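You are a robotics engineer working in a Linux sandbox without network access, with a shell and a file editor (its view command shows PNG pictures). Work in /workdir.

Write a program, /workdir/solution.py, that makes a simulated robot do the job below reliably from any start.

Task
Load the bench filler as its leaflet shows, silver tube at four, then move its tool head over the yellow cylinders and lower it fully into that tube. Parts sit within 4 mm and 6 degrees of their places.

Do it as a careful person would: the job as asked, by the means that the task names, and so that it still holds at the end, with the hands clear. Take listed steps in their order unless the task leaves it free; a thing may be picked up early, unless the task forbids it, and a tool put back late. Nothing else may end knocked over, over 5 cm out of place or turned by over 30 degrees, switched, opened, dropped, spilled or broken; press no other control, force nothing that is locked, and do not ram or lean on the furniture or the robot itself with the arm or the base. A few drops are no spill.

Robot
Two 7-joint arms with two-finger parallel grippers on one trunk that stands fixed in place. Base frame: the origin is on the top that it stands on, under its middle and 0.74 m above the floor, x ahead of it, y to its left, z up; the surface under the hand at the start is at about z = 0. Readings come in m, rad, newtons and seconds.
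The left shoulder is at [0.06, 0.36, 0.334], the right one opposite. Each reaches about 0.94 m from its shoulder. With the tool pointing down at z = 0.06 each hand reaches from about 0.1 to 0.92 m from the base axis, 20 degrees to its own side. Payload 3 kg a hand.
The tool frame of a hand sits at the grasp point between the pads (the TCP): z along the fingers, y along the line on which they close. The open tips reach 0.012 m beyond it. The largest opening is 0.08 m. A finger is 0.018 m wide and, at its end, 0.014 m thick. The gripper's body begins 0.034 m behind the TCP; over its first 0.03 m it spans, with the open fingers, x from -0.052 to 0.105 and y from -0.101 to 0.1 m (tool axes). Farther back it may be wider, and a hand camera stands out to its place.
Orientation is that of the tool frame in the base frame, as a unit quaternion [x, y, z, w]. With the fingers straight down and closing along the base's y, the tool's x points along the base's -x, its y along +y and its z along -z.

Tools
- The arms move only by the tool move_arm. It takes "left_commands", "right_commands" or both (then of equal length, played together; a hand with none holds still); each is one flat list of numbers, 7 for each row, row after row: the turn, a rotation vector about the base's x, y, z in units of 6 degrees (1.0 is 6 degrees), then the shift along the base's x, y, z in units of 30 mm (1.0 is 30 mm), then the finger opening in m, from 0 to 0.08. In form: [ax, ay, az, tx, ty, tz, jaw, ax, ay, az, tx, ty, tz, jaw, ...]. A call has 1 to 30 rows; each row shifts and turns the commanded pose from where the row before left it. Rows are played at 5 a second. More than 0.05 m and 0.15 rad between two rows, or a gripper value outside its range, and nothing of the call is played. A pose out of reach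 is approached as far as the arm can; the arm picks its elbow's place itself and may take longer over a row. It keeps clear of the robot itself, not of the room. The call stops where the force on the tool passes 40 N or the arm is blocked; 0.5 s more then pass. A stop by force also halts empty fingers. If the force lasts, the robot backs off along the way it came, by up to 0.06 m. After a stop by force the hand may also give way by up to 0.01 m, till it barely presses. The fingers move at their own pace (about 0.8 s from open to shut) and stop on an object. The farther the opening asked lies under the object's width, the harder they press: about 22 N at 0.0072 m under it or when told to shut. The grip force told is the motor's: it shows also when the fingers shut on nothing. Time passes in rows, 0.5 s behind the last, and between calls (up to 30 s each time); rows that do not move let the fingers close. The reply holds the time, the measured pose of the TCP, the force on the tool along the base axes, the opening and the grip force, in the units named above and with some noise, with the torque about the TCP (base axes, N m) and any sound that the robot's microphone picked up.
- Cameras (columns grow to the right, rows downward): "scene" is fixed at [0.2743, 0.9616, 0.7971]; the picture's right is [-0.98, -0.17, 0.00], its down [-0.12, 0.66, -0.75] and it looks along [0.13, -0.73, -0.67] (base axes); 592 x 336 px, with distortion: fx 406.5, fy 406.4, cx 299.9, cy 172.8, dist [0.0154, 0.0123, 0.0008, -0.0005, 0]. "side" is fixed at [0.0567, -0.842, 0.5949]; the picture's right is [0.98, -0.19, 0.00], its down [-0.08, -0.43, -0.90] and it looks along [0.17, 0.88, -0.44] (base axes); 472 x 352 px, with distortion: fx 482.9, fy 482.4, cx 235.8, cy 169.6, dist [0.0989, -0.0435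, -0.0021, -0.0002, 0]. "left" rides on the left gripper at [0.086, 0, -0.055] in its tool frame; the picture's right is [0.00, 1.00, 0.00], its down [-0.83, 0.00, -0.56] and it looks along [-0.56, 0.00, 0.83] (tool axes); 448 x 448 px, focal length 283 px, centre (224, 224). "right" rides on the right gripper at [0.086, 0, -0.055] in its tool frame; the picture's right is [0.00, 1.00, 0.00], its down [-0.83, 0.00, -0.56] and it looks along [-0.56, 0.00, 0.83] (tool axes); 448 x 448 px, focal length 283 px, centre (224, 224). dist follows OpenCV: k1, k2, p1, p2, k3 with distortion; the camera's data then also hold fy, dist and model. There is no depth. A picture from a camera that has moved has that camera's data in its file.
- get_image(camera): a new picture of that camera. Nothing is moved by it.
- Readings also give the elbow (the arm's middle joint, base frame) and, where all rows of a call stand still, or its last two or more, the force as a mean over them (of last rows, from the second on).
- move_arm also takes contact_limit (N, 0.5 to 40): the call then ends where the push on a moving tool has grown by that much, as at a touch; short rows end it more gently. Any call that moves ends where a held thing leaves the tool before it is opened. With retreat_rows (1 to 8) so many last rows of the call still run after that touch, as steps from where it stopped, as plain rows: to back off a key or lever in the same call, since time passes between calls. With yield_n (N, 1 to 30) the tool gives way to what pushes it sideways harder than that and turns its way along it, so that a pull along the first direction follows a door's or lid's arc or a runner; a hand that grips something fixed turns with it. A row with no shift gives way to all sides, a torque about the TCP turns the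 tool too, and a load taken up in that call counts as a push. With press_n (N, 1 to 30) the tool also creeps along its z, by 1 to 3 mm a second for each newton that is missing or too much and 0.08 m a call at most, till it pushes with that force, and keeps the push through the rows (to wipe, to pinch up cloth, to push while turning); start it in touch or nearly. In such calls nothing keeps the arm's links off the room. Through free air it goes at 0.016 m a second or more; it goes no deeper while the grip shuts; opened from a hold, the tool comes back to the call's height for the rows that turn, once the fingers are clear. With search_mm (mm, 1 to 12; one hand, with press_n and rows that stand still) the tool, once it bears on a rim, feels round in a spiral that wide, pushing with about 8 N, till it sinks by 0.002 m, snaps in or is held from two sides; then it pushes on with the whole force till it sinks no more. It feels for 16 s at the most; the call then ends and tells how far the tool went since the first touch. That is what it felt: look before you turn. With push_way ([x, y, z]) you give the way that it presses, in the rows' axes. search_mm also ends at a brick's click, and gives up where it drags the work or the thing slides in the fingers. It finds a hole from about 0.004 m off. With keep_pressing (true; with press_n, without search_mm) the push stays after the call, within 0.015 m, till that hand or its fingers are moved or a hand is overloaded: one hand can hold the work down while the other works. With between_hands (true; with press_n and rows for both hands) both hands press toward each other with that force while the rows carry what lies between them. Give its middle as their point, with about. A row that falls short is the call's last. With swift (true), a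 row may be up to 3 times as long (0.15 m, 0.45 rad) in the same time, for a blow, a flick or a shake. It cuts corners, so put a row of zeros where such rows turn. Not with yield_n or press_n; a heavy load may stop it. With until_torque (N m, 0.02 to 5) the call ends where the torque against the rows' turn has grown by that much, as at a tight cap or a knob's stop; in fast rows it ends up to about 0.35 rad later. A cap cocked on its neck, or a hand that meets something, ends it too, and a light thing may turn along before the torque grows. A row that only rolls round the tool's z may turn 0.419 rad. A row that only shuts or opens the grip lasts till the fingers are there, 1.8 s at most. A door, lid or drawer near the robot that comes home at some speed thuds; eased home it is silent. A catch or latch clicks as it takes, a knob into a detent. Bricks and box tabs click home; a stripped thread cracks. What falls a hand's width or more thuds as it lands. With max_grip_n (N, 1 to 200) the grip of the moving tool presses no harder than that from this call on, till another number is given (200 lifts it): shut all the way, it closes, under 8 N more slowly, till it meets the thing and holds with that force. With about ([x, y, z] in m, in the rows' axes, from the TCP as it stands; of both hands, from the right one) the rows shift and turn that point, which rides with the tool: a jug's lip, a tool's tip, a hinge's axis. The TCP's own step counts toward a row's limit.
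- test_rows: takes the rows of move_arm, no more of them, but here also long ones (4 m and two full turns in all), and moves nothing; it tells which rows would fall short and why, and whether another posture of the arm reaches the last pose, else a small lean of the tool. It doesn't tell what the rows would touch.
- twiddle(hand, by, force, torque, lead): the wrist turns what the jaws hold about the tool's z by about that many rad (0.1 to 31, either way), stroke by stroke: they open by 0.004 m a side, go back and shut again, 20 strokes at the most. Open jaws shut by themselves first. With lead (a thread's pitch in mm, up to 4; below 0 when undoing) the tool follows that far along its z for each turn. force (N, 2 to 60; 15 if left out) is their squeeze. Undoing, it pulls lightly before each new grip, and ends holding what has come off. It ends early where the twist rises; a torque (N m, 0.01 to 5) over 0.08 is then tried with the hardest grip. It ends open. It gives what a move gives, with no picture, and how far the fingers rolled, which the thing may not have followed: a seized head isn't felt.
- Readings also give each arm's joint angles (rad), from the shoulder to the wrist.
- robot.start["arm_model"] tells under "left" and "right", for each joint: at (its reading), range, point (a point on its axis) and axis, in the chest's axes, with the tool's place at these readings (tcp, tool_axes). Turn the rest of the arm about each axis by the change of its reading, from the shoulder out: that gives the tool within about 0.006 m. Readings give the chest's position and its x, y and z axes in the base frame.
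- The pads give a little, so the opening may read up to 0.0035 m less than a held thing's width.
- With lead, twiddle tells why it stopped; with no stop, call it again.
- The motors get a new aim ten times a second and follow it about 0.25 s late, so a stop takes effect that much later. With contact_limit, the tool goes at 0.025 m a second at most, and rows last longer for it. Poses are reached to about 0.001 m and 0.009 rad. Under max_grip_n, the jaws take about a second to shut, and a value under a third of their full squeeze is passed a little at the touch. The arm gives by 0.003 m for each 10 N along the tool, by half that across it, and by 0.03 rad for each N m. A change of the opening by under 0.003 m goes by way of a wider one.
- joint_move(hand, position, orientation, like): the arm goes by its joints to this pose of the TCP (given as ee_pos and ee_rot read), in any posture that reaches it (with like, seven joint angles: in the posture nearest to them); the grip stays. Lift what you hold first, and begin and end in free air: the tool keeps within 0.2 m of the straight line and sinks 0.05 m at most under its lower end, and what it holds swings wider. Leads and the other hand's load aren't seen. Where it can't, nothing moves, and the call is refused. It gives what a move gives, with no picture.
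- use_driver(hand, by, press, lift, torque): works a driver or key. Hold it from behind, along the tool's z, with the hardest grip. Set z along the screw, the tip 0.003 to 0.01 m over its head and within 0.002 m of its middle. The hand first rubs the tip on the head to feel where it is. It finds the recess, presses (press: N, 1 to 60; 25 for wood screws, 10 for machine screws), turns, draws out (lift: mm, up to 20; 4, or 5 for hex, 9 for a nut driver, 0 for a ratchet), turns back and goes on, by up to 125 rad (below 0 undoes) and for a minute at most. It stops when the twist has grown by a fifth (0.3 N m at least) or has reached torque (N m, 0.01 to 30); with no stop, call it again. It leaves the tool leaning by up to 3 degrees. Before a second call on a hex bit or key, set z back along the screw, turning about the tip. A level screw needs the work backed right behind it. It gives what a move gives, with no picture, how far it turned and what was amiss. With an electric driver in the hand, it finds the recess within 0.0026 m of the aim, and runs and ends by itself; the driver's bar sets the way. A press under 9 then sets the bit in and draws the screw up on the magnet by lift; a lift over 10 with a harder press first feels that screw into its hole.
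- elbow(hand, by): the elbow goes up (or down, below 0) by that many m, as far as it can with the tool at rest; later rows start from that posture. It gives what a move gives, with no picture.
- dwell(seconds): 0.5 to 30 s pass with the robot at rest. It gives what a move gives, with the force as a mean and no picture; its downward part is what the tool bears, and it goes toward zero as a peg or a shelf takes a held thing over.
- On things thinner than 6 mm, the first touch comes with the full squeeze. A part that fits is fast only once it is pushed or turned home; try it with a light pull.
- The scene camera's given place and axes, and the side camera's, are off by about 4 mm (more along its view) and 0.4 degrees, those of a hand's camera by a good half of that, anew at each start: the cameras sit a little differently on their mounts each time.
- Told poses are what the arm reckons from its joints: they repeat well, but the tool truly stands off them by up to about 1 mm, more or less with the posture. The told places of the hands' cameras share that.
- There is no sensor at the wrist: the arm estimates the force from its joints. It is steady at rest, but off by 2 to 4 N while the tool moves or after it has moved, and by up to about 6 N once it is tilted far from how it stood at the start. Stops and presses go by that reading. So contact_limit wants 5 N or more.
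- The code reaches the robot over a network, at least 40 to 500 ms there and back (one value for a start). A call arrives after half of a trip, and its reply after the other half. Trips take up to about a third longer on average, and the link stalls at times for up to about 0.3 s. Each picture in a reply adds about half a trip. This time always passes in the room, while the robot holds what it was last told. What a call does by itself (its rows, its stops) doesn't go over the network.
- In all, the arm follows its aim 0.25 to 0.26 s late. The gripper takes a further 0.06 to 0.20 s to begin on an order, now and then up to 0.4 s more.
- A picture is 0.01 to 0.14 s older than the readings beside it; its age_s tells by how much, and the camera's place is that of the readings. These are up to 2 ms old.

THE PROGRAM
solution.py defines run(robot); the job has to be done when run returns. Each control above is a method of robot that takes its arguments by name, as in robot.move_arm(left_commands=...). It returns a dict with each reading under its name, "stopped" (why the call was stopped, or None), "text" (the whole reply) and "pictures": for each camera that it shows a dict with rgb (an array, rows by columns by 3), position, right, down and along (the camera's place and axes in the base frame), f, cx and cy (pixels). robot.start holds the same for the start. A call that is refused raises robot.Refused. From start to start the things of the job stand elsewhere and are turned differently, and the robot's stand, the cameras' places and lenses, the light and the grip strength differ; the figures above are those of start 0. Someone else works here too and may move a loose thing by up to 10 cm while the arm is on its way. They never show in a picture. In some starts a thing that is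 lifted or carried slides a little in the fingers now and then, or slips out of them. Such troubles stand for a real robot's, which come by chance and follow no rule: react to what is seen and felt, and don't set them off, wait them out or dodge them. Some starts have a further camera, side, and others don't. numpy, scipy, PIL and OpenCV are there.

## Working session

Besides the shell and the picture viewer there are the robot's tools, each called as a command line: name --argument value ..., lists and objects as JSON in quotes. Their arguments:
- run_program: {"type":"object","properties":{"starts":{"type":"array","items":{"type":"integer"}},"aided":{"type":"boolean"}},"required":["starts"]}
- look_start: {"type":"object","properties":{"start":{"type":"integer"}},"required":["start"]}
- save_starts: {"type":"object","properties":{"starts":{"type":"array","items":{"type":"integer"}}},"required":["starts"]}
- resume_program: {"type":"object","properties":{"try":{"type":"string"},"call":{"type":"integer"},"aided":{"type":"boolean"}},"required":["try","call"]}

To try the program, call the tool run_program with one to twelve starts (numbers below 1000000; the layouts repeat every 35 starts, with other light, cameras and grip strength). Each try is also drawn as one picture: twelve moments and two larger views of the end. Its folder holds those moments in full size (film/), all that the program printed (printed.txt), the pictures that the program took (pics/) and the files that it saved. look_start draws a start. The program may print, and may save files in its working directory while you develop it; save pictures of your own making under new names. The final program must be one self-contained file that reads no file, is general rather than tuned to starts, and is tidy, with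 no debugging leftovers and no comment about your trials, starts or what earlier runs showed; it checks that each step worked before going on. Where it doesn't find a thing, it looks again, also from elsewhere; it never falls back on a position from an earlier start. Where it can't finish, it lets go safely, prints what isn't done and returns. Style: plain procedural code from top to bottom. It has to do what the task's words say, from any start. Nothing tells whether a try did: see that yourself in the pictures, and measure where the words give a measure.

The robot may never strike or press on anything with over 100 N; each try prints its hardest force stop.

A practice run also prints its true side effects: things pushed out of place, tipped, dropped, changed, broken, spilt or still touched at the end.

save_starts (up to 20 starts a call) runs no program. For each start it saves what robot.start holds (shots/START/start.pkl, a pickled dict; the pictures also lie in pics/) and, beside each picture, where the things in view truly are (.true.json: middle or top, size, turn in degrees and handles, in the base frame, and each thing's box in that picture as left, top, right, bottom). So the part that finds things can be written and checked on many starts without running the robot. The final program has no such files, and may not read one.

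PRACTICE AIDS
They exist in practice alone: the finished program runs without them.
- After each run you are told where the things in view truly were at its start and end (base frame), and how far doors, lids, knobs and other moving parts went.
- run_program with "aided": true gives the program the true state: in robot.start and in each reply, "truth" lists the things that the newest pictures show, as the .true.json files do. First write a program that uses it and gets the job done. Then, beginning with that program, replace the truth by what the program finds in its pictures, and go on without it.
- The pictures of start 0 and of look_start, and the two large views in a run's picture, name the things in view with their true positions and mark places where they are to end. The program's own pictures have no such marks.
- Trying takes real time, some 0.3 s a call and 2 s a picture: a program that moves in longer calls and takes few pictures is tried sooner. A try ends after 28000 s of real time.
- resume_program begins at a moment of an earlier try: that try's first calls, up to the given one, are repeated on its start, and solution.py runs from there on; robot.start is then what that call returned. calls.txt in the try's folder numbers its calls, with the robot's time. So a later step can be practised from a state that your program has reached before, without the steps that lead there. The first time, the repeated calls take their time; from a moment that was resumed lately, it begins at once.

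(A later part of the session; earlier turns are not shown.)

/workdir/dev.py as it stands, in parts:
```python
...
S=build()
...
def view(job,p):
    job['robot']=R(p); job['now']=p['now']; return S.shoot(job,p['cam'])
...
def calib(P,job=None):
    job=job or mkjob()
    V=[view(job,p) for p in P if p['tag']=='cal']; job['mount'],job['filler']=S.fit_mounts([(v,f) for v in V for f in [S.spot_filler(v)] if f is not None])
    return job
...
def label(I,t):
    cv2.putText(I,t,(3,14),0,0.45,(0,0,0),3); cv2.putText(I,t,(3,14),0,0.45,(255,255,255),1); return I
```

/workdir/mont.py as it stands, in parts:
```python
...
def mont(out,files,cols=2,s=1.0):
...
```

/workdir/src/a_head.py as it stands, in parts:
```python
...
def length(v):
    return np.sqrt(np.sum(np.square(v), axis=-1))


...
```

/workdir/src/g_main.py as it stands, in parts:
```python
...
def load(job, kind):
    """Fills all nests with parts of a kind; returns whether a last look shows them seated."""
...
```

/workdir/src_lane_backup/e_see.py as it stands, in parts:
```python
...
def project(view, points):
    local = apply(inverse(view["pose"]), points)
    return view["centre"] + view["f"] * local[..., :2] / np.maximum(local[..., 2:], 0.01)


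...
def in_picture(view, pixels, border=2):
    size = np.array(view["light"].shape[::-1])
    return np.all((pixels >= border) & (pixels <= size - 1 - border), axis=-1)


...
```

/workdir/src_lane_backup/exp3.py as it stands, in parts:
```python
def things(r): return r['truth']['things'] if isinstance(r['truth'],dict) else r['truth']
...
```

```bash
cd /workdir && cat src/c_move.py; sed -n 1,283p src/b_kin.py
```

```text
# ---------------------------------------------------------------- moving

def joints(job, hand):
    return np.array(job["now"][hand + "_joint angles"])


def tool(job, hand):
    now = job["now"]
    return frame(now[hand + "_ee_pos"], Rotation.from_quat(now[hand + "_ee_rot"]).as_matrix())


def opening(job, hand):
    return job["now"][hand + "_gripper_width"]


def force(job, hand):
    return np.array(job["now"][hand + "_contact_force"])


def play(job, hand, rows, **options):
    """Plays rows of (turn, shift) at the hand's set opening; returns why they were stopped."""
    rows = [[*np.degrees(w) / 6, *np.asarray(s) / 0.03, job["jaw"][hand]] for w, s in rows]
    for first in range(0, len(rows), 30):
        flat = np.ravel(rows[first:first + 30]).tolist()
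        job["now"] = job["robot"].move_arm(**{hand + "_commands": flat}, **options)
        if job["now"]["stopped"]:
            break
    return job["now"]["stopped"]


def still(count):
    return [(np.zeros(3), np.zeros(3))] * count


def straight(job, hand, goal, speed=0.1, **options):
    """Moves the tool on a straight line; returns why it was stopped, or None."""
    shift, swing = difference(job["aim"][hand], goal)
    count = int(max(length(shift) * 5 / speed, length(swing) / 0.08)) + 1
    stopped = play(job, hand, [(swing / count, shift / count)] * count, **options)
    short = length(difference(tool(job, hand), goal)[0]) > 0.008
    job["aim"][hand] = tool(job, hand) if stopped or short else goal
    return stopped


def above(job, hand, q, jaw, least, most):
    """The posture straight above q, as far between two heights as there is room, or None."""
    pose, solids = tool_at(job, hand, q), obstacles(job, hand)
    track = follow(job, hand, q, [shifted(pose, UP * least * s) for s in (0.5, 1)])
    if track is None:
        return None
    wanted = min(clearance(job, hand, track[-1], solids, jaw)[0], 0.015) - 0.001
    for height in np.linspace(least, most, int((most - least) / 0.02) + 2)[1:]:
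        higher = follow(job, hand, track[-1], [shifted(pose, UP * height)])
        if higher is None or clearance(job, hand, higher, solids, jaw)[0] < wanted:
            break
        track = higher
    return track[-1]


def rise(job, hand, least, most=0.0):
    """Lifts the tool straight up: to a least height if it can, to another if there is ample room."""
    aim, q, jaw = job["aim"][hand], joints(job, hand), opening(job, hand)
    least, most = np.maximum([least, max(least, most)], aim[2, 3]) - aim[2, 3]
    fixed = scenery({**job, "parts": []})
    while least > 0 and (clearance(job, hand, q, fixed, jaw, sweep=UP * least)[0]
                         < min(clearance(job, hand, q, fixed, jaw)[0], 0) - 0.002):
        log("RISE CUT")  #DBG
        least -= 0.01
    top = above(job, hand, q, jaw, least, most)
    if top is not None:
        least = (tool_at(job, hand, top) - tool_at(job, hand, q))[2, 3]
    if least > 0.002:
        straight(job, hand, shifted(aim, UP * least))


def set_jaw(job, hand, width):
    if job["jaw"][hand] != width:
        job["jaw"][hand] = width
        play(job, hand, still(2))


def leg_is_free(job, hand, a, b, solids, load, margin=0.018):
    """Whether the straight way in the joints keeps its distance; less is asked near tight ends."""
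    jaw = max(job["jaw"][hand], opening(job, hand))
    centres, radii = arm_balls(job, hand, np.linspace(a, b, 7), jaw, load)
    way = length(np.diff(centres, axis=0)).sum(axis=0).max()
    for count in (7, int(way / 0.012) + 3):
        t = np.linspace(0, 1, count)
        if count != 7:
            centres, radii = arm_balls(job, hand, a + t[:, None] * (b - a), jaw, load)
        gap = gaps(centres, radii, solids)
        ends, away = gap[[0, -1], None], way * np.array([t, 1 - t])
        wanted = np.minimum(np.maximum(ends, 0) + 0.06 * away, ends + 0.3 * away).min(axis=0)
        if np.any(gap < np.minimum(wanted - 0.003, margin)):
            return False
    return True


def detours(job, hand, start, goal, scatter):
    """Postures above and round the way between two postures, and some drawn back from the table."""
    random, first = job["random"], tool_at(job, hand, start)
    shift, swing = difference(first, tool_at(job, hand, goal))
    offsets = [(t, UP * height, np.zeros(3)) for t in (0, 0.5, 1) for height in (0.03, 0.07, 0.13, 0.2)]
    offsets += [(np.clip(random.uniform(-0.2, 1.2), 0, 1),
                 scatter * random.normal([0, 0, 0.03], [0.07, 0.05, 0.03]),
                 scatter * random.normal(0, [0.1, 0.1, 0.3])) for _ in range(200)]
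    stops = np.linspace(start, goal, 5)
    stops[:, 0] += stops[:, 2]
    stops[:, 1:6] = (-0.5, 0, 2.0, 0, 1.64)
    for t, aside, twist in offsets:
        q = start + t * (goal - start)
        rot = Rotation.from_rotvec(t * swing).as_matrix() @ first[:3, :3]
        if length(difference(frame(rot=rot), tool_at(job, hand, q))[1]) > 0.8:
            rot = tool_at(job, hand, q)[:3, :3]
        pose = frame(first[:3, 3] + t * shift + aside, Rotation.from_rotvec(twist).as_matrix() @ rot)
        track = follow(job, hand, q, [pose])
        if track is not None:
            stops = np.vstack([stops, track])
    return stops


def search(job, hand, stops, solids, load):
    """A short free chain of postures from the first stop to the second, or None."""
    half = length((links((stops[:, None] + stops) / 2)[0][6] - links(stops)[0][6]) * [1, 1, 2])
    cost = 0.2 + 0.1 * length(stops[:, None] - stops) + half + half.T
    before, queue = {}, [(0.0, 0.0, 0, 0)]
    while queue and 1 not in before:
        _, spent, i, j = heapq.heappop(queue)
        if j in before or j and not leg_is_free(job, hand, stops[i], stops[j], solids, load):
            continue
        before[j] = i
        nearest = np.argsort(cost[j])
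        for k in {1, *nearest[:20], *nearest[20:80:3]} - set(before):
            heapq.heappush(queue, (spent + cost[j, k] + 1.2 * cost[k, 1], spent + cost[j, k], j, k))
    if 1 not in before:
        return None
    chain, way = [1], []
    while chain[0] != 0:
        chain.insert(0, before[chain[0]])
    while len(chain) > 1:
        skip = next(k for k in range(len(chain) - 1, 0, -1) if k == 1 or (
            cost[chain[0], chain[k]] < cost[chain[:k], chain[1:k + 1]].sum()
            and leg_is_free(job, hand, stops[chain[0]], stops[chain[k]], solids, load)))
        chain = chain[skip:]
        way.append(stops[chain[0]])
    return way


def wander(job, hand, q, solids, load):
    """Postures that short random moves lead to from a cramped one, the roomier the likelier."""
    found = [q]
    for _ in range(150):
        q = min(job["random"].choice(found, 4), key=lambda q: strain(job, q) - 8 * links(q)[0][6][2])
        step = np.clip(q + job["random"].normal(0, 0.15, 7), *(job["range"] + [0.04, -0.04]).T)
        if (np.isfinite(strain(job, step)) and leg_is_free(job, hand, q, step, solids, load)
                and clearance(job, hand, step, solids, opening(job, hand), load)[0] > 0.008):
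            found.append(step)
    return found[1:]


def route(job, hand, goal, solids, load):
    """Postures to pass through on a free way to the goal posture, or None."""
    stops = [joints(job, hand), goal]
    path = links(np.linspace(*stops, 3))[0][6]
    direct = load is None or length(path[1] - (path[0] + path[2]) / 2) < 0.05
    if direct and leg_is_free(job, hand, *stops, solids, load):
        return [goal]
    for scatter in (1, 2, 4):
        more = detours(job, hand, stops[0], goal, scatter)
        gap = clearance(job, hand, more, solids, opening(job, hand), load)
        stops += list(more[np.isfinite(strain(job, more)) & (gap > 0.012)])
        for end in stops[:2] * (scatter > 1):
            stops += wander(job, hand, end, solids, load)
        way = search(job, hand, np.array(stops), solids, load)
        if way is not None:
            return way
    return None


def swing_to(job, hand, q, splits=4):
    """Moves an arm by its joints, in shorter legs where one sags or is refused."""
    path = links(np.linspace(joints(job, hand), q, 9))[0][6]
    sags = (path[:, 2].min() < path[[0, -1], 2].min() - 0.03
            or length(path - np.linspace(path[0], path[-1], 9)).max() > 0.15)
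    if not sags:
        aim = tool_at(job, hand, q)
        try:
            job["now"] = job["robot"].joint_move(
                hand=hand, position=aim[:3, 3].tolist(), like=q.tolist(),
                orientation=Rotation.from_matrix(aim[:3, :3]).as_quat().tolist())
            log(" jm", hand, aim[:3, 3], "qerr %.3f" % np.abs(joints(job, hand) - q).max(), joints(job, hand).round(3).tolist())  #DBG
            there = not job["now"]["stopped"] and length(difference(tool(job, hand), aim)[0]) < 0.008
            job["aim"][hand] = aim if there else tool(job, hand)
            return there
        except job["robot"].Refused:
            pass
    return (splits > 0 and swing_to(job, hand, (joints(job, hand) + q) / 2, splits - 1)
            and swing_to(job, hand, q, splits - 1))


def travel(job, hand, goal, load=None):
    """Takes an arm to a posture, over any loose part if it can; returns whether it got there."""
    centres, radii = arm_balls(job, hand, np.array([joints(job, hand), goal]), OPEN, load)
    floor = layer(min(TUBE_HEIGHT, np.min(centres[..., 2] - radii) - 0.025))
    solids = obstacles(job, hand) + arm_solids(job, OTHER[hand]) + [floor]
    stops = route(job, hand, goal, solids, load)
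    if stops is None: log("no route", hand, joints(job, hand), goal)  #DBG
    there = stops is not None and all(swing_to(job, hand, q) for q in stops)
    if not there and (load is None or opening(job, hand) > 0.01):
        job["trouble"][hand].append(goal)
    return there


def park(job, hand):
    return np.abs(joints(job, hand) - PARKED).max() < 0.3 or travel(job, hand, PARKED)


def bring(job, hand, goal, jaw):
    """Parks the other arm and takes an empty hand to a posture; returns whether it got there."""
    park(job, OTHER[hand])
    job["busy"] = hand
    set_jaw(job, hand, jaw)
    return travel(job, hand, goal)


# ---------------------------------------------------------------- kinematics

def links(q):
    """Origins and axes of a right arm's links, from its shoulder, for rows of joint angles."""
    rots = [turn(2, q[..., 0])]
    for k in range(1, 7):
        rots.append(rots[-1] @ turn(2 - k % 2, q[..., k]))
    elbow = rots[2] @ UPPER_ARM
    wrist = elbow + rots[3] @ FOREARM
    tcp = wrist + rots[5] @ WRIST
    return [0 * tcp] * 3 + [elbow, wrist, wrist, tcp], rots


def to_arm(job, hand, pose):
    """A base pose as a right arm with its shoulder at the origin would see it."""
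    m = MIRROR[hand]
    return frame((pose[:3, 3] - job["shoulder"][hand]) * m, pose[:3, :3] * np.outer(m, m))


def tool_at(job, hand, q):
    origins, rots = links(q)
    m = MIRROR[hand]
    return frame(origins[6] * m + job["shoulder"][hand], rots[6] * np.outer(m, m))


def strain(job, q):
    """How awkward postures are: near a joint's limit, or with the elbow swung aside."""
    room = np.minimum(q - job["range"][:, 0], job["range"][:, 1] - q)
    wanted = np.array([0.5, 0.4, 0.5, 0.2, 0.5, 0.4, 0.4])
    cost = 3.5 * np.sum(np.maximum(0, 1 - room / wanted) ** 2, axis=-1)
    cost = cost + 0.15 * q[..., 2] ** 2 + 0.2 * q[..., 4] ** 2 + 0.03 * q[..., 0] ** 2
    cost = cost + 4 * np.maximum(0, 1.2 - q[..., 3]) ** 2
    return np.where((room.min(axis=-1) > 0.02) & (q[..., 3] > 0.65), cost, np.inf)


def postures(job, hand, pose):
    """The joint angles that reach a pose, one set for each of many angles of the last joint."""
    goal = to_arm(job, hand, pose)
    q7 = np.tile(np.linspace(*job["range"][6], 96), 2)
    branch = np.repeat([1.0, -1.0], 96)
    rot6 = goal[:3, :3] @ turn(2, -q7)
    wrist = goal[:3, 3] - rot6 @ WRIST
    a, b = length(UPPER_ARM), length(FOREARM)
    with np.errstate(invalid="ignore"):
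        q4 = (np.arccos((length(wrist) ** 2 - a * a - b * b) / (2 * a * b))
              + np.arcsin(UPPER_ARM[0] / a) - np.arcsin(FOREARM[0] / b))
        in4 = FOREARM + turn(1, -q4) @ UPPER_ARM
        in6 = np.einsum("nij,ni->nj", rot6, wrist)
        q6 = (branch * np.arccos(in4[:, 2] / np.hypot(in6[:, 0], in6[:, 2]))
              - np.arctan2(in6[:, 0], in6[:, 2]))
        q6 = (q6 + 1.8) % (2 * np.pi) - 1.8
        in5 = np.einsum("nij,nj->ni", turn(1, q6), in6)
        q5 = np.angle((in4[:, 0] + 1j * in4[:, 1]) * (in5[:, 0] - 1j * in5[:, 1]))
        rot3 = rot6 @ turn(1, -q6) @ turn(2, -q5) @ turn(1, -q4)
        q = np.vstack([np.column_stack([
            np.arctan2(s * rot3[:, 1, 2], s * rot3[:, 0, 2]), s * np.arccos(rot3[:, 2, 2]),
            np.arctan2(s * rot3[:, 2, 1], -s * rot3[:, 2, 0]), q4, q5, q6, q7]) for s in (1, -1)])
        cost = strain(job, q)
    order = np.argsort(cost)
    return q[order[cost[order] < 7]]


def follow(job, hand, q, poses):
    """The postures in which the arm passes through nearby poses from q, or None."""
    track = []
    for pose in poses:
        goal = to_arm(job, hand, pose)
        for _ in range(25):
            origins, rots = links(q)
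            error = np.concatenate(difference(frame(origins[6], rots[6]), goal))
            if length(error) < 3e-4:
                break
            axes = np.array([rots[k][:, 2 - k % 2] for k in range(7)])
            jacobian = np.hstack([np.cross(axes, origins[6] - np.array(origins)), axes]).T
            room = np.minimum(q - job["range"][:, 0], job["range"][:, 1] - q)
            ease = np.clip(room / 0.15, 0.05, 1) ** 2
            step = ease * (jacobian.T @ np.linalg.solve(
                (jacobian * ease) @ jacobian.T + 1e-5 * np.eye(6), error))
            q = q + step * min(1.0, 0.2 / np.abs(step).max())
        else:
            return None
        if not np.isfinite(strain(job, q)):
            return None
        track.append(q)
    return np.array(track)


# ---------------------------------------------------------------- room to move

def balls(start, end, count, radius):
    return np.column_stack([np.linspace(start, end, count), np.full(count, radius)])


def hand_balls(jaw):
    """Balls (x, y, z, radius) that fill the hand, in the tool frame of a right arm."""
    parts = [balls((x, -0.09, -0.045), (x, 0.09, -0.045), 15, 0.0125) for x in (-0.01, 0.01)]
    parts += [balls((0, -0.08, z), (0, 0.08, z), 9, 0.026) for z in (-0.062, -0.083)]
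    parts += [balls((0, 0.085, -0.105), (0, 0.06, -0.105), 2, 0.023),
              balls((0, 0, -0.085), (0, 0, -0.085), 1, 0.036),
              balls((0, 0, -0.12), (0, 0, -0.15), 2, 0.047),
              balls((-0.012, -0.068, -0.118), (0.012, -0.068, -0.118), 2, 0.023),
              balls((-0.039, 0, -0.05), (-0.039, 0, -0.07), 2, 0.018),
              balls((0.04, 0, -0.084), (0.07, 0, -0.072), 3, 0.01),
              balls((0.093, 0, -0.062), (0.093, 0, -0.062), 1, 0.02)]
    for s in (-1, 1):
        parts += [balls((x, s * (jaw / 2 + 0.007), -0.005), (x, s * (jaw / 2 + 0.007), 0.005),
                        2, 0.0075) for x in (-0.003, 0.003)]
        parts.append(balls((0, s * (jaw / 2 + 0.012), -0.016),
                           (0, s * (jaw / 2 + 0.015), -0.028), 2, 0.012))
    return np.vstack(parts)


LINK_BALLS = {
    3: np.vstack([balls((0, -0.05, 0), (0, 0.05, 0), 2, 0.065),
                  balls((-0.07, 0, 0.06), (-0.0825, 0, 0.17), 3, 0.062)]),
    4: np.vstack([balls((0, 0.06, -0.17), (0, 0.09, -0.06), 4, 0.038),
                  balls((0, 0.04, 0), (0, 0.078, 0), 2, 0.056)]),
    5: np.vstack([balls((0, -0.012, 0), (-0.04, -0.008, -0.005), 2, 0.053),
                  balls((-0.088, 0, 0.03), (-0.088, 0, -0.055), 4, 0.047)]),
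}


def arm_balls(job, hand, q, jaw, load=None):
    """Centres (postures x balls x 3) and radii of an arm and of a load given in its tool frame."""
    origins, rots = links(np.atleast_2d(q))
    groups = list(LINK_BALLS.items()) + [(6, hand_balls(jaw))]
    if load is not None:
        groups.append((6, load * np.append(MIRROR[hand], 1)))
    centres = np.concatenate([b[:, :3] @ rots[k].transpose(0, 2, 1) + origins[k][:, None]
                              for k, b in groups], axis=1)
    return (centres * MIRROR[hand] + job["shoulder"][hand],
            np.concatenate([b[:, 3] for _, b in groups]))


def part_balls(kind, pose):
    if kind == "holder":
        edge = FLANGE_HALF - 0.005
        found = np.vstack([balls((0, 0, 0.024), (0, 0, 0.056), 3, 0.025)]
                          + [balls((x, -edge, 0.005), (x, edge, 0.005), 4, 0.007)
                             for x in np.linspace(-edge, edge, 4)])
    else:
        found = balls((0, 0, 0.01), (0, 0, TUBE_HEIGHT - 0.01), 9, TUBE_RADIUS + 0.001)
    return np.column_stack([apply(pose, found[:, :3]), found[:, 3]])


def box(pose, x, y, z, rounding=0.0):
    """A solid between limits in a pose's axes; the rounding of its upright edges makes rods."""
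    limits = np.array([x, y, z], float)
    half = (limits[:, 1] - limits[:, 0]) / 2 - [rounding, rounding, 0]
    return inverse(pose @ frame(limits.mean(axis=1))), half, rounding


def rod(pose, radius, z):
    return box(pose, (-radius, radius), (-radius, radius), z, radius)


def layer(height):
    return box(frame(), (-2, 2), (-2, 2), (-1, height))


def part_solids(part):
    if part["kind"] == "holder":
        side = (-FLANGE_HALF, FLANGE_HALF)
        return [rod(part["pose"], HOLDER_RADIUS, (0, HOLDER_HEIGHT)),
                box(part["pose"], side, side, (0, FLANGE_HEIGHT))]
    return [rod(part["pose"], TUBE_RADIUS, (0, TUBE_HEIGHT))]


def filler_solids(job):
    """The filler and what is fixed round it, by name."""
    base = job["filler"]
    carriage = base @ frame((0, job["carriage"], 0))
    head = carriage @ frame((0, 0, -job["lowered"]))
    return {
        "plate": box(base, (-0.058, 0.096), (-0.197, 0.305), (0, PLATE_TOP)),
        "strip": box(base, (-0.053, -0.035), (-0.197, 0.197), (0, NEST_FLOOR)),
        "tray": box(base, (-0.035, 0.036), (-0.197, 0.197), (0, NEST_RIM)),
        "rail": box(base, (0.062, 0.094), (-0.19, 0.3), (0.055, 0.105)),
        "near post": box(base, (0.064, 0.096), (-0.197, -0.17), (0, 0.111)),
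        "far post": box(base, (0.064, 0.096), (0.272, 0.302), (0, 0.111)),
        "slide": box(carriage, (0.06, 0.1), (-0.02, 0.02), (0.055, 0.115)),
        "column": box(carriage, (0.04, 0.067), (-0.015, 0.015), (0.05, 0.287)),
        "knob": rod(carriage @ frame((KNOB_X, 0, 0)), KNOB_RADIUS, (0.287, KNOB_TOP)),
        "hopper": box(head, (-0.029, 0.029), (-0.041, 0.041), (0.25, 0.288)),
        "funnel": box(head, (-0.022, 0.045), (-0.028, 0.028), (0.225, 0.25)),
        "bracket": box(head, (-0.022, 0.045), (-0.014, 0.014), (0.192, 0.225)),
        "handle": box(head, (-0.063, -0.022), (-0.011, 0.011), (0.2, HANDLE_TOP)),
        "nozzle": rod(head, 0.006, (0.169, 0.2)),
        "rack": box(base @ frame((RACK_X, RACK_Y, 0)), (-0.147, 0.147), (-0.026, 0.026),
                    (0, RACK_TOP)),
        "leaflets": box(base @ frame((0.115, 0, 0), turn(1, 0.47)), (0, 0.3), (-1.1, 0.135),
                        (0, 0.38)),
        "test plate": box(base, (0.085, 0.2), (-1.1, -0.43), (0, 0.05)),
        "hoses": box(base, (-0.22, 0.09), (-1.1, -0.47), (0, 0.016)),
    }


def room_solids(job):
    """The wall behind the table, the robot's own mast and the feet of its arms."""
    solids = [box(frame(), (WALL_X, 1.2), (-1.5, 1.5), (0, 1.5)),
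              rod(frame(), 0.05, (0, 0.09)),
              box(frame(), (-0.12, 0.06), (-0.035, 0.035), (0.04, 0.1)),
              rod(frame((0, 0, 0.05), turn(1, -0.26)), 0.04, (0, 1.2))]
    for shoulder in job["shoulder"].values():
        foot = frame(shoulder * [1, 1, 0])
        solids += [box(foot, (-0.155, 0.078), (-0.097, 0.097), (0, 0.05), 0.07),
                   rod(foot, 0.072, (0, 0.22)), rod(foot, 0.1, (0.22, 0.4))]
    return solids


def scenery(job, without=()):
    """All that stands on the table, but for the named pieces and parts."""
    solids = room_solids(job)
    if job["filler"] is not None:
        solids += [s for name, s in filler_solids(job).items() if name not in without]
    for part in job["parts"]:
        if part["name"] not in without:
            solids += part_solids(part)
    return solids


def obstacles(job, hand, without=()):
    """What an arm keeps off: the scenery, a zone round each shoulder, and the table while unseen."""
    solids = [rod(frame(shoulder), 0.108, (-0.29, 0.07)) for shoulder in job["shoulder"].values()]
    solids.append(rod(frame(job["shoulder"][OTHER[hand]]), 0.145, (-0.13, 0.4)))
    if job["filler"] is None:
        solids.append(box(frame(), (0.2, 1), (-1, 1), (0, KNOB_TOP)))
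    return solids + scenery(job, without)


def arm_solids(job, hand):
    origins, rots = links(joints(job, hand))
    m = MIRROR[hand]
    return [box(frame(origins[k] * m + job["shoulder"][hand], rots[k] * np.outer(m, m)), x, y, z)
            for k, x, y, z in ((2, (-0.07, 0.15), (-0.12, 0.12), (0, 0.38)),
                               (3, (-0.16, 0.06), (-0.13, 0.13), (-0.06, 0.45)),
                               (6, (-0.07, 0.12), (-0.11, 0.11), (-0.3, 0.02)))]


def distance(solid, points):
    to_solid, half, rounding = solid
    over = np.abs(apply(to_solid, points)) - half
    flat = (np.hypot(np.maximum(over[..., 0], 0), np.maximum(over[..., 1], 0))
            + np.minimum(np.maximum(over[..., 0], over[..., 1]), 0) - rounding)
    return (np.hypot(np.maximum(flat, 0), np.maximum(over[..., 2], 0))
            + np.minimum(np.maximum(flat, over[..., 2]), 0))


def gaps(centres, radii, solids, enough=0.03):
    """For each set of balls, its gap to the solids and, more leniently, the table, up to enough."""
    height = (centres[..., 2] - radii).min(axis=1)
    gap = np.minimum(enough, np.minimum(height + 0.008, 9 * height))
    low = (centres - radii[:, None]).min(axis=1) - enough
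    high = (centres + radii[:, None]).max(axis=1) + enough
    for solid in solids:
        to_solid, half, rounding = solid
        middle = -to_solid[:3, 3] @ to_solid[:3, :3]
        extent = (half + rounding) @ np.abs(to_solid[:3, :3])
        near = np.all((low < middle + extent) & (high > middle - extent), axis=1) & (gap > -0.01)
        if near.any():
            gap[near] = np.minimum(gap[near], (distance(solid, centres[near]) - radii).min(axis=1))
    return gap


def hand_gaps(hand, poses, solids, jaw):
    """The gap of the hand alone in each of the tool poses."""
    body, poses = hand_balls(jaw), np.reshape(poses, (-1, 4, 4))
    centres = (body[:, :3] * MIRROR[hand]) @ poses[:, :3, :3].transpose(0, 2, 1) + poses[:, None, :3, 3]
    return gaps(centres, body[:, 3], solids)


def clearance(job, hand, q, solids, jaw, load=None, sweep=None):
    """The arm's gap in each posture, also while it is shifted from there by the sweep."""
    centres, radii = arm_balls(job, hand, q, jaw, load)
    gap = gaps(centres, radii, solids)
    if sweep is not None:
        for share in np.linspace(0, 1, int(length(sweep) / 0.03) + 2)[1:]:
            free = gap > -0.004
            if free.any():
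                gap[free] = np.minimum(gap[free], gaps(centres[free] + share * sweep, radii, solids))
    return gap
```

```bash
cd /workdir && cat dev.py data.py tr.py mont.py ed.py; ls runs | tail -8
```

```text
import sys,types,time,numpy as np,cv2
from data import *
np.set_printoptions(precision=4,suppress=True,linewidth=200)
def build(names=('a_head','b_kin','c_move','d_plan','e_see','f_find','g_main')):
    m=types.ModuleType('S'); m.log=lambda *a:(print(*a) if m.VERBOSE else None); m.VERBOSE=False; m.note=lambda **k:None; m.against=lambda *a:''
    for n in names: exec(compile(open(f'src/{n}.py').read(),f'src/{n}.py','exec'),m.__dict__)
    return m
S=build()
class R:
    def __init__(s,p): s.p=p
    def dwell(s,seconds): return s.p['now']
    def get_image(s,camera): return {'pictures':{camera:s.p['pic']}}
def mkjob():
    return dict(mount={h:np.eye(4) for h in S.HANDS},shoulder={'left':np.array([.06,.36,.334]),'right':np.array([.06,-.36,.334])},carriage=0.255,lowered=0,parts=[],filler=None,disproved=[],names=__import__('itertools').count())
def view(job,p):
    job['robot']=R(p); job['now']=p['now']; return S.shoot(job,p['cam'])
def draw(p,v,items,scale=1,crop=None):
    I=cv2.resize(np.ascontiguousarray(p['pic']['rgb'][...,::-1]),None,fx=scale,fy=scale,interpolation=cv2.INTER_CUBIC); c=None
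    for shape,pose,solids,col in items:
        for ch,pieces in S.SHAPES[shape].items():
            pts,n=S.outline(v,pose,pieces,solids,np.zeros((0,2))); px=(S.project(v,S.apply(pose,pts))+0.5)*scale-0.5
            if c is None: c=(S.project(v,S.apply(pose,np.vstack(pieces)))+0.5)*scale; c=(c.min(0)+c.max(0))/2
            for u in px: cv2.circle(I,tuple(np.round(u).astype(int)),0,col,-1)
    if crop: I=cv2.getRectSubPix(I,crop,tuple(np.round(c)+0.5))
    return np.ascontiguousarray(I[::-1,::-1])
def calib(P,job=None):
    job=job or mkjob()
    V=[view(job,p) for p in P if p['tag']=='cal']; job['mount'],job['filler']=S.fit_mounts([(v,f) for v in V for f in [S.spot_filler(v)] if f is not None])
    return job
def tpose(t):
    return S.frame([*t['centre'][:2],t['foot_top_z'][0]],S.turn(2,np.radians(t['yaw'])))
def kind_of(t): return 'tube' if 'tube' in t['name'] else 'holder' if 'yellow cyl' in t['name'] else None
def closest(job,p,kind):
    return min([t for t in things(p) if kind_of(t)==kind],key=lambda t:S.length(t['centre']-S.tool(job,p['cam'])[:3,3]+[0,0,.04]))
def tsolids(job,p,but=None):
    sol=list(S.filler_solids(job).values())+S.room_solids(job)
    for t in things(p):
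        if kind_of(t) and t is not but and t['tilt']<20: sol+=S.part_solids(dict(kind=kind_of(t),pose=tpose(t)))
    return sol
def drawm(p,v,items,scale=3,crop=(300,300)):
    I=cv2.resize(np.ascontiguousarray(p['pic']['rgb'][...,::-1]),None,fx=scale,fy=scale,interpolation=cv2.INTER_CUBIC); c=None
    for shape,pose,solids in items:
        px=np.zeros((0,2))
        for ch,pieces in S.SHAPES[shape].items():
            pts,n=S.outline(v,pose,pieces,solids,px); px=S.project(v,S.apply(pose,pts)); pieces=list(S.SHAPES[shape].values())[-1]
            if c is None: c=(S.project(v,S.apply(pose,np.vstack(pieces)))+0.5)*scale; c=(c.min(0)+c.max(0))/2
            if not len(pts): continue
            sharp=ch in('yellow','red'); off,con=S.edges(v['colour' if sharp else ch],px,n,3)
            pol=(S.sample(v[ch],px-3*n)>S.HUE)&(S.sample(v[ch],px+3*n)<S.HUE+0.05) if sharp else con>-1
            for u,o,k,g in zip(px,off,con,pol):
                col=(255,0,255) if not g else (255,0,0) if k<0.06 else (0,255,0) if abs(o)<1.2 else (0,0,255)
                cv2.circle(I,tuple(np.round((u+0.5)*scale-0.5).astype(int)),1,col,-1)
    if crop: I=cv2.getRectSubPix(I,crop,tuple(np.round(c)+0.5))
    return np.ascontiguousarray(I[::-1,::-1])
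def label(I,t):
    cv2.putText(I,t,(3,14),0,0.45,(0,0,0),3); cv2.putText(I,t,(3,14),0,0.45,(255,255,255),1); return I
import pickle,glob,numpy as np,cv2
from mont import mont
RUNS={int(d.split('start')[1]):d for d in sorted(glob.glob('runs/01[23]_start*'))}
def load(s):
    P=pickle.load(open((RUNS[s] if isinstance(s,int) else s)+'/P.pkl','rb'))
    for i,p in enumerate(P): p['tag']=p.get('notes',[{}])[0].get('tag',''); p['i']=i
    return P
def up(p): return np.ascontiguousarray(p['pic']['rgb'][::-1,::-1,::-1])
def things(p): return p['truth']['things'] if isinstance(p['truth'],dict) else p['truth']
# tube story of a run in the filler's frame (cm): events and true tube moves
import sys,re,glob
from data import *
for d in sorted(sum([glob.glob(f'runs/{a}') for a in sys.argv[1].split(',')],[])):
    P=load(d); ev=[]; kind=sys.argv[2] if len(sys.argv)>2 else 'tube'; seen=[]; txt=open(d+'/log.txt').read()
    F=np.array(re.search(r'rms \S+ \[([^\]]*)\]',txt)[1].split(),float); cm=lambda v:str([round(100*x) for x in v]).replace(', ',','); fc=lambda v:cm(np.array(v)-F[:len(v)])
    for p in P:
        for t in things(p) if p['truth'] else []:
            c=np.array(t['centre'])
            if ('tube' if kind=='tube' else 'yellow cyl') in t['name'] and (t['tilt']>4 or kind=='tube' and min(abs(c[2]-.063),abs(c[2]-.086))>.0015):
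                if not any(np.abs(c-s).max()<0.012 for s in seen): seen.append(c); ev.append((p['n']+.5,f"p{p['i']}{t['name'][6]}{fc(c)}"+f"t{t['tilt']}"*(t['tilt']!=90)))
    looks=0
    for l in txt.split('\n'):
        m=re.match(r'\[(\d+) (\d+) p-?\d+\] +(look|DROP|PUSH|NOT GRIPPED|no route|LOST|CARRY '+kind+'|TEXT.*passed|TEXT.*blocked|TEXT.*leant|NO BYPASS|UNCLEAR|REFUSED|RISE CUT|Trace|slid)(.*)',l)
        if not m: continue
        k,r=m[3],m[4]; f=[float(x) for x in re.findall(r'-?\d+\.\d*',r)]
        if k=='look': looks+=1; continue
        s={'DROP':lambda:'\n DROP'+cm(f[:3]),'PUSH':lambda:f'P{r.split()[1][0]}{f[0]:.0f}'+fc(f[1:3])+cm(f[7:9]),'CARRY '+kind:lambda:f'C{r.split()[1][0]}{f[0]:.0f}'+fc(f[1:4])+'>'+fc(f[7:9])}.get(k,lambda:('LEANT' if 'leant' in k else 'FORCE' if 'TEXT' in k else k)+'@'+m[1]*(k!='REFUSED'))()
        if looks>2 and any('DROP' in e[1] or 'LOST' in e[1] for e in ev): s=f'({looks} looks)'+s
        looks=0; ev.append((int(m[1]),s))
    out=[]
    for _,s in sorted(ev,key=lambda e:e[0]):
        if s not in out[-3:] and not(s.startswith('LOST') and out and 'DROP' in out[-1]): out.append(s)
    print('==',d,f'y0={F[1]+.255:.2f}',' '.join(out),f'({looks} looks)',open(d+'/printed.txt').read()[:8])
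import sys,cv2,numpy as np
def mont(out,files,cols=2,s=1.0):
    ims=[cv2.imread(f) if isinstance(f,str) else f for f in files]
    ims=[cv2.resize(i,None,fx=s,fy=s,interpolation=cv2.INTER_CUBIC) for i in ims]
    H=max(i.shape[0] for i in ims);W=max(i.shape[1] for i in ims)
    rows=(len(ims)+cols-1)//cols
    M=np.zeros((rows*H,cols*W,3),np.uint8)
    for k,i in enumerate(ims):
        M[k//cols*H:k//cols*H+i.shape[0],k%cols*W:k%cols*W+i.shape[1]]=i
    cv2.imwrite(out,M)
if __name__=='__main__':
    mont(sys.argv[1],sys.argv[4:],int(sys.argv[2]),float(sys.argv[3]))
class Ed:
    def __init__(s,name): s.f=f'src/{name}.py' if '.' not in name else name; s.s=open(s.f).read()
    def __enter__(s): return s
    def __exit__(s,t,*a):
        if t is None: open(s.f,'w').write(s.s)
    def sub(s,a,b,new):
        i=s.s.index(a); j=s.s.index(b,i) if b else len(s.s); s.s=s.s[:i]+new+s.s[j:]
    def rep(s,a,b):
        assert s.s.count(a)==1,(s.s.count(a),a); s.s=s.s.replace(a,b)
023_start17
023_start18
023_start23
023_start24
024_start3
025_start25
025_start26
025_start27
```

```bash
cd /workdir && python tr.py '025*' | cut -c1-700; for s in 25 26 27; do tail -1 runs/025_start$s/log.txt; done; df -h /workdir | tail -1
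```

```text
== runs/025_start25 y0=0.55 REFUSED@ no route@73 Cl1[-12,37,11]>[0,-15] 
 DROP[-10,33,24] Cl4[-9,32,2]>[28,34] p30b[-9,28,1] p32b[22,34,10] p33b[23,34,8] Cl2[18,34,2]>[0,-15] p34b[23,35,1] REFUSED@ p36b[0,-15,17]t0 p37b[0,-15,16]t3 Cl1[-6,37,11]>[0,-8] 
 DROP[-4,-6,23] p40s[-16,-6,1] (33 looks)Cl1[0,38,11]>[0,0] 
 DROP[-9,8,26] p75b[-12,17,1] Cl4[-13,22,2]>[0,15] REFUSED@ Cl5[-13,22,2]>[0,15] p78b[2,13,17]t4 p79b[0,15,15]t0 Cl1[5,38,11]>[0,0] 
 DROP[-9,24,31] Cl3[-23,24,2]>[-13,-20] p82b[-19,25,1] (41 looks)Cl1[11,38,11]>[0,0] 
 DROP[10,18,26] Pl1[19,17][0,11] p126b[15,20,1] (39 looks)Pl-0[23,20][-6,0] (28 looks)Pl1[19,17][0,11] (34 looks)Pl3[19,17][0,11] (29 looks)Pl-1[18,22][0,-4] (36 looks)Cl4[-4,-20,3]>[0,-8] (29 looks)Pl3[19,18][0,9] Cr3[-46,-64,5]>[-19,-32] p329b[15,25,1] REFUSED@ LEANT@1375 Cr4[-46,-64,5]>[-19,-32] no route@1375 LEANT@1376 no route@1376 Cr4[-46,-64,5]>[-19,-32] LEANT@1377 Cr5[-46,-64,5]>[-19,-32] REFUSED@ LEANT@1378 Pr-5[-47,-71][0,12] LEANT@1379 LEANT@1380 Pl-5[-47,-70][0,12] no route@1382 Pr-4[-47,-70][0,12] FORCE@1384 Pl-3[-47,-69][0,12] no route@1385 Pr-3[-47,-71][0,12] LEANT@1387 Pr-2[-46,-68][0,12] no route@1387 Pr-2[-47,-70][0,12] LEANT@1388 Pl-2[-47,-70][0,12] LEANT@1389 REFUSED@ Pr-
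== runs/025_start26 y0=0.45 Cl1[-12,37,11]>[0,-15] 
 DROP[-12,38,27] Pl-0[-18,30][8,0] p33b[-15,30,3]t111 Pl1[-18,30][7,0] Pr3[-10,19][1,3] p39b[-8,27,1] Cl2[0,37,11]>[0,-15] 
 DROP[-7,-13,24] Cl2[-15,-16,2]>[-16,-25] p43b[-19,-16,1] p45b[-13,-20,10] p46b[-13,-20,8] Cl2[-11,-16,2]>[0,-15] p48b[-13,-21,1] p50b[0,-15,17]t0 p51b[0,-15,16]t0 Cl1[-6,37,11]>[0,-8] 
 DROP[-9,25,31] p54s[-14,28,2]t104 (44 looks)REFUSED@ REFUSED@ no route@475 (4 looks)Cl1[5,37,11]>[0,0] 
 DROP[5,38,23] p104b[7,49,1] (43 looks)Cl3[12,49,4]>[0,0] (44 looks)Cl3[12,49,2]>[0,0] LOST@827 (42 looks)Pl5[-6,20][2,0] no route@987 (39 looks)Cl2[3,49,2]>[0,0] (34 looks)Cl3[8,48,2]>[19,39] p313b[22,34,10]t88 p314b[22,34,8] Cl3[23,34,2]>[19,39] p315b[22,34,1] (34 looks)Pl1[-6,32][-5,-5] (33 looks)Cl4[25,30,2]>[0,8] NO BYPASS@1534 p386b[0,8,17]t1 p387b[0,8,15]t1 Pl-3[-8,32][8,0] REFUSED@ Pl-2[-8,31][8,0] Cl1[11,37,11]>[0,0] 
 DROP[12,31,24] Pl-5[-4,32][-8,-7] p391b[18,23,1] Pl-2[20,19][3,7] p394b[19,27,1] (20 looks)Pl-4[-7,31][11,0] (34 looks)Cl3[22,27,4]>[0,0] (37 looks)Pr2[5,10][0,2] (39 looks)Cl2[23,29,2]>[0,0] p528b[0,0,17]t0 p529b[0,0,16]t0 Pl4[-9,20][0,2] no route@2123 Pl4[-8,21][3,5] Pl5[-9,20][0,2] Pl5[-8,21][3,5] (40 looks)Pl1[-18,32][0,-6] (43 looks)Pl2[-11,30][-3,-7] (37 looks)Pl2[-13,30][0,-5] (34 looks)Pl1[-16,32][0,-6] (31 looks)Pl4[-16,33][-2,-4] (44 looks)Pl1[-6,22][3,2] REFUSED@ Pl2[-6,20][4,3] no route@2986 Pl3[-5,20][2,2] (10 looks)Pl5[-9,32][0,-10] (62 looks)no route@3257 no route@3257 no route@3263 (3 looks)Cr3[-50,-39,4]>[-10,-37] no route@3288 no route@3289 Cr3[-50,-39,4]>[-10,-37] NOT GRI
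== runs/025_start27 y0=0.35 Cl1[-1,37,11]>[0,-15] 
 DROP[-4,12,33] Pl-2[-13,25][-3,-6] p34b[-11,20,1] p36b[-12,17,1] Cr3[-8,18,2]>[-7,-8] p39b[-13,-8,10] p40b[-12,-8,8]t89 Cr2[-17,-8,2]>[0,-15] p41b[-12,-9,1] p43b[0,-15,17]t0 p44b[0,-15,15]t0 Cl2[-6,37,11]>[0,-8] 
 DROP[-5,36,24] p47s[-5,36,9]t0 Cl1[-5,36,14]>[0,-8] p50s[0,-8,17]t0 p51s[0,-8,16]t1 Cl2[-12,37,11]>[0,0] 
 DROP[-2,1,22] Cr3[-19,0,2]>[0,0] p54b[-15,1,1] LOST@339 p56b[2,0,17]t31 p57b[5,0,8]t13 (3 looks)Cl2[5,38,11]>[0,0] 
 DROP[-2,33,32] p62b[6,32,1] Pl0[-2,32][3,0] REFUSED@ Pl2[-2,32][3,0] Pl3[-2,32][3,0] Pl3[-2,32][2,-1] (28 looks)Cl0[6,0,14]>[0,0] Pl4[-2,32][2,-1] Pl4[-2,33][2,-1] (30 looks)Pl4[-2,32][2,-1] (27 looks)Cl2[6,0,12]>[0,0] (24 looks)Cl1[11,38,11]>[0,0] 
 DROP[8,11,26] Pr-0[4,3][0,-10] p185b[18,16,1] p187b[11,-6,1] (33 looks)Pl2[-2,33][7,0] REFUSED@ Pl3[-2,32][4,0] p221b[9,32,1] (10 looks)Pl3[1,32][2,1] Pl2[2,32][2,1] p234b[11,32,1] (13 looks)Pl2[4,32][2,1] Cl3[17,32,2]>[0,8] REFUSED@ p250b[0,8,15]t0 (2 looks) Not done
[1550 4864 p358] cpu 2173
[3536 10686 p907] cpu 5354
[1176 2962 p253] cpu 1280
/dev/vda        252G  7.6G   74G  10% /
```

```bash
cd /workdir && cat > t42.py <<'E'
from dev import *
ims=[]
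for d,a,xy in (('runs/025_start25',40,(-.16,-.06)),('runs/025_start26',54,(-.14,.28))):
    P=load(d); job=calib(P); n=0
    for p in P[a:]:
        T=[t for t in things(p) if 'tube' in t['name'] and S.length(np.array(t['centre'][:2])-job['filler'][:2,3]-xy)<0.02]
        if T:
            v=view(job,p); px=S.project(v,np.array(T[0]['centre']))
            if S.in_picture(v,px,20):
                I=np.ascontiguousarray(p['pic']['rgb'][...,::-1]); cv2.circle(I,tuple(px.astype(int)),3,(0,0,255),-1)
                ims.append(label(np.ascontiguousarray(I[::-1,::-1]),f"{d[-2:]} p{p['i']} {p['tag']} {T[0]['name']}")); n+=1
                if n==3: break
mont('v/a.png',ims,3)
E
python t42.py
```

```text
(no output)
```

View /workdir/v/a.png

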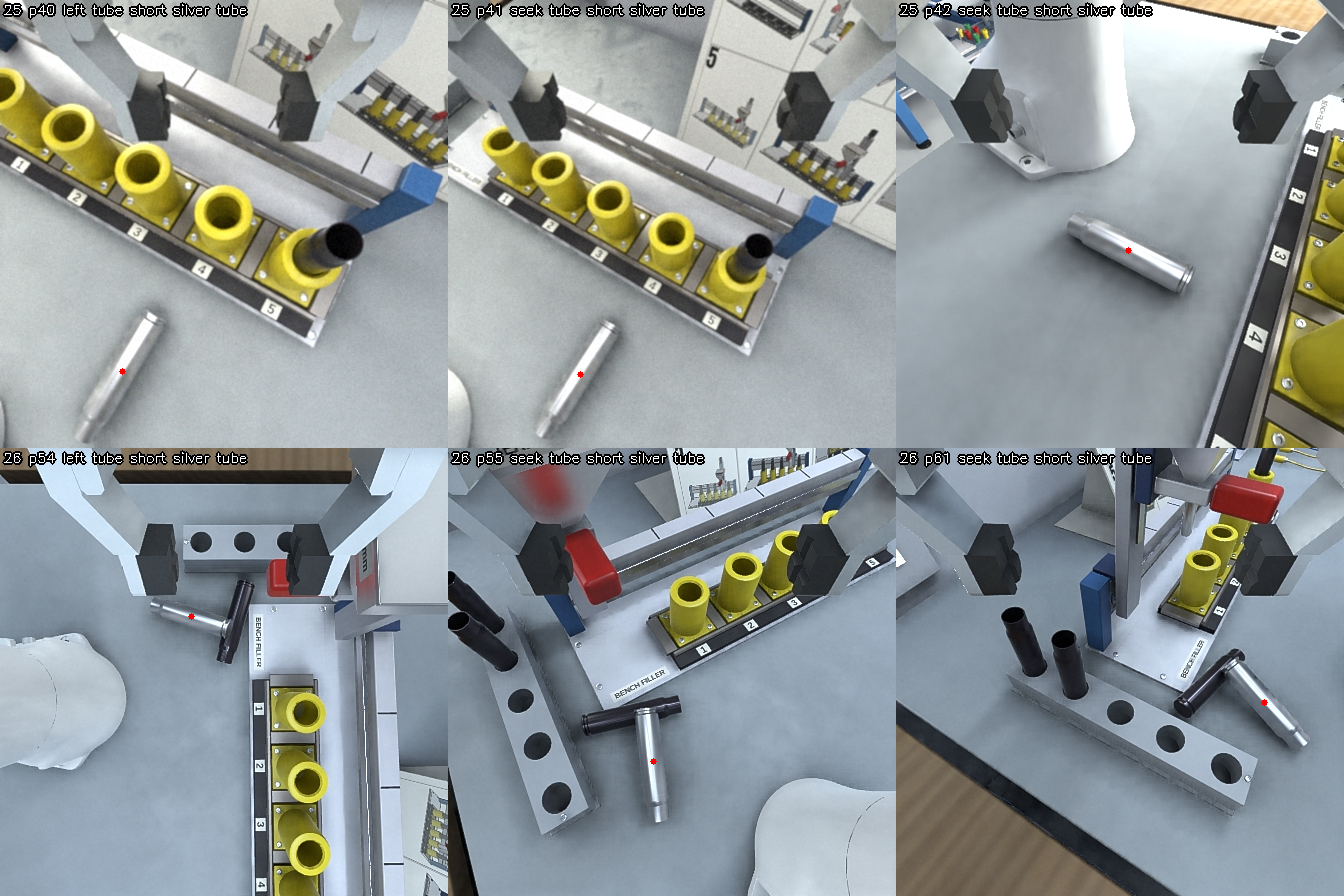

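```bash
cd /workdir && grep -E " p(40|41|42)\] " runs/025_start25/log.txt | grep -v " jm" | cut -c1-170 | head -30; echo; grep -E " p(54|55|61)\] " runs/025_start26/log.txt | grep -v " jm" | cut -c1-170 | head -30
```

```text
[260 524 p40] look left [0.3594 0.219  0.03  ] 0.33
[262 526 p41]   locate tube lying 0.33 true [0.362, 0.145, 0.086] err [-43.5  10.9 -57. ] tilt 90.0/0 yaw 0.0
[262 526 p41]   locate tube lying 0.46 true [0.362, 0.145, 0.086] err [-44.4  75.3 -57. ] tilt 90.0/0 yaw 0.0
[262 526 p41]   locate tube lying 0.50 true [0.201, 0.237, 0.013] err [-0.9 -5.   0. ] tilt 90.0/90 yaw 0.0
[262 526 p41]   shine [(0.88, 0.5, True)]
[266 543 p41] look right [0.1976 0.2321 0.013 ] 0.25
[268 545 p42]   locate tube lying 0.46 true [0.201, 0.237, 0.013] err [ 0.2 -1.1  0. ] tilt 90.0/90 yaw 0.0
[268 545 p42]   forget tube 12 [0.2001 0.232  0.013 ]
[268 545 p42]   locate tube lying 0.46 true [0.201, 0.237, 0.013] err [ 0.2 -1.1  0. ] tilt 90.0/90 yaw 0.0
[270 556 p42] look right [0.3596 0.2951 0.0856] 0.32

[319 612 p54]   locate tube standing 0.31 true [0.285, 0.467, 0.013] err [ 4.4 59.9 44.5] tilt 0.0/90 yaw 0.0
[319 612 p54]   locate tube lying 0.38 true [0.285, 0.467, 0.013] err [  32.3 -126.    16. ] tilt 90.0/90 yaw 0.0
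[319 612 p54]   locate tube lying 0.46 true [0.362, 0.045, 0.086] err [-44.4 159.9 -57. ] tilt 90.0/0 yaw 0.0
[319 612 p54]   locate tube free 0.58 true [0.285, 0.467, 0.013] err [-2.3 -6.  27.8] tilt 72.2/90 yaw 0.0
[322 626 p54] look left [0.2693 0.417  0.03  ] 0.33
[324 627 p55]   locate tube seated 0.78 true [0.413, 0.57, 0.063] err [ 0.6  1.3 -0.7] tilt 0.0/0 yaw 0.0
[324 627 p55]   locate tube lying 0.40 true [0.285, 0.467, 0.013] err [-0.3 -0.   0. ] tilt 90.0/90 yaw 0.0
[324 627 p55]   forget tube 24 [0.2843 0.4674 0.013 ]
[324 627 p55]   locate tube lying 0.40 true [0.285, 0.467, 0.013] err [-0.3  0.   0. ] tilt 90.0/90 yaw 0.0
[324 627 p55]   locate tube free 0.51 true [0.285, 0.467, 0.013] err [  27.3 -177.9   21.3] tilt 81.6/90 yaw 0.0
[324 627 p55]   locate tube lying 0.39 true [0.285, 0.467, 0.013] err [  32.6 -139.2    6. ] tilt 90.0/90 yaw 0.0
[324 627 p55]   locate tube free 0.68 true [0.362, 0.045, 0.086] err [ 42.5 120.4   2.2] tilt 80.5/0 yaw 0.0
[324 627 p55]   shine [(0.8, 0.68, True), (0.59, 0.51, False)]
[326 642 p55] look left [0.4041 0.1629 0.0886] 0.25
[345 693 p61]   locate tube seated 0.85 true [0.471, 0.57, 0.063] err [ 1.2  0.  -0.7] tilt 0.0/0 yaw 0.0
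[345 693 p61]   locate tube seated 0.81 true [0.413, 0.57, 0.063] err [ 1.2 -0.1 -0.7] tilt 0.0/0 yaw 0.0
[345 693 p61]   locate tube standing 0.33 true [0.224, 0.472, 0.024] err [ 30.5 131.8  33.5] tilt 0.0/104 yaw 0.0
[345 693 p61]   locate tube standing 0.32 true [0.413, 0.57, 0.063] err [-75.8  33.8  -5.5] tilt 0.0/0 yaw 0.0
[345 693 p61]   locate tube standing 0.33 true [0.413, 0.57, 0.063] err [-117.1   33.8   -5.5] tilt 0.0/0 yaw 0.0
[345 693 p61]   locate tube lying 0.50 true [0.285, 0.467, 0.013] err [ 5.6 15.9  0. ] tilt 90.0/90 yaw 0.0
[345 693 p61]   locate tube free 0.68 true [0.413, 0.57, 0.063] err [-44.5 -26.5  -4.4] tilt 79.7/0 yaw 0.0
[345 693 p61]   locate tube free 0.70 true [0.285, 0.467, 0.013] err [ 124.4 -101.7   75.8] tilt 76.8/90 yaw 0.0
[345 693 p61]   shine [(0.95, 0.7, True), (0.88, 0.68, False)]
[348 709 p61] look left [0.4092 0.3628 0.0894] 0.25
```

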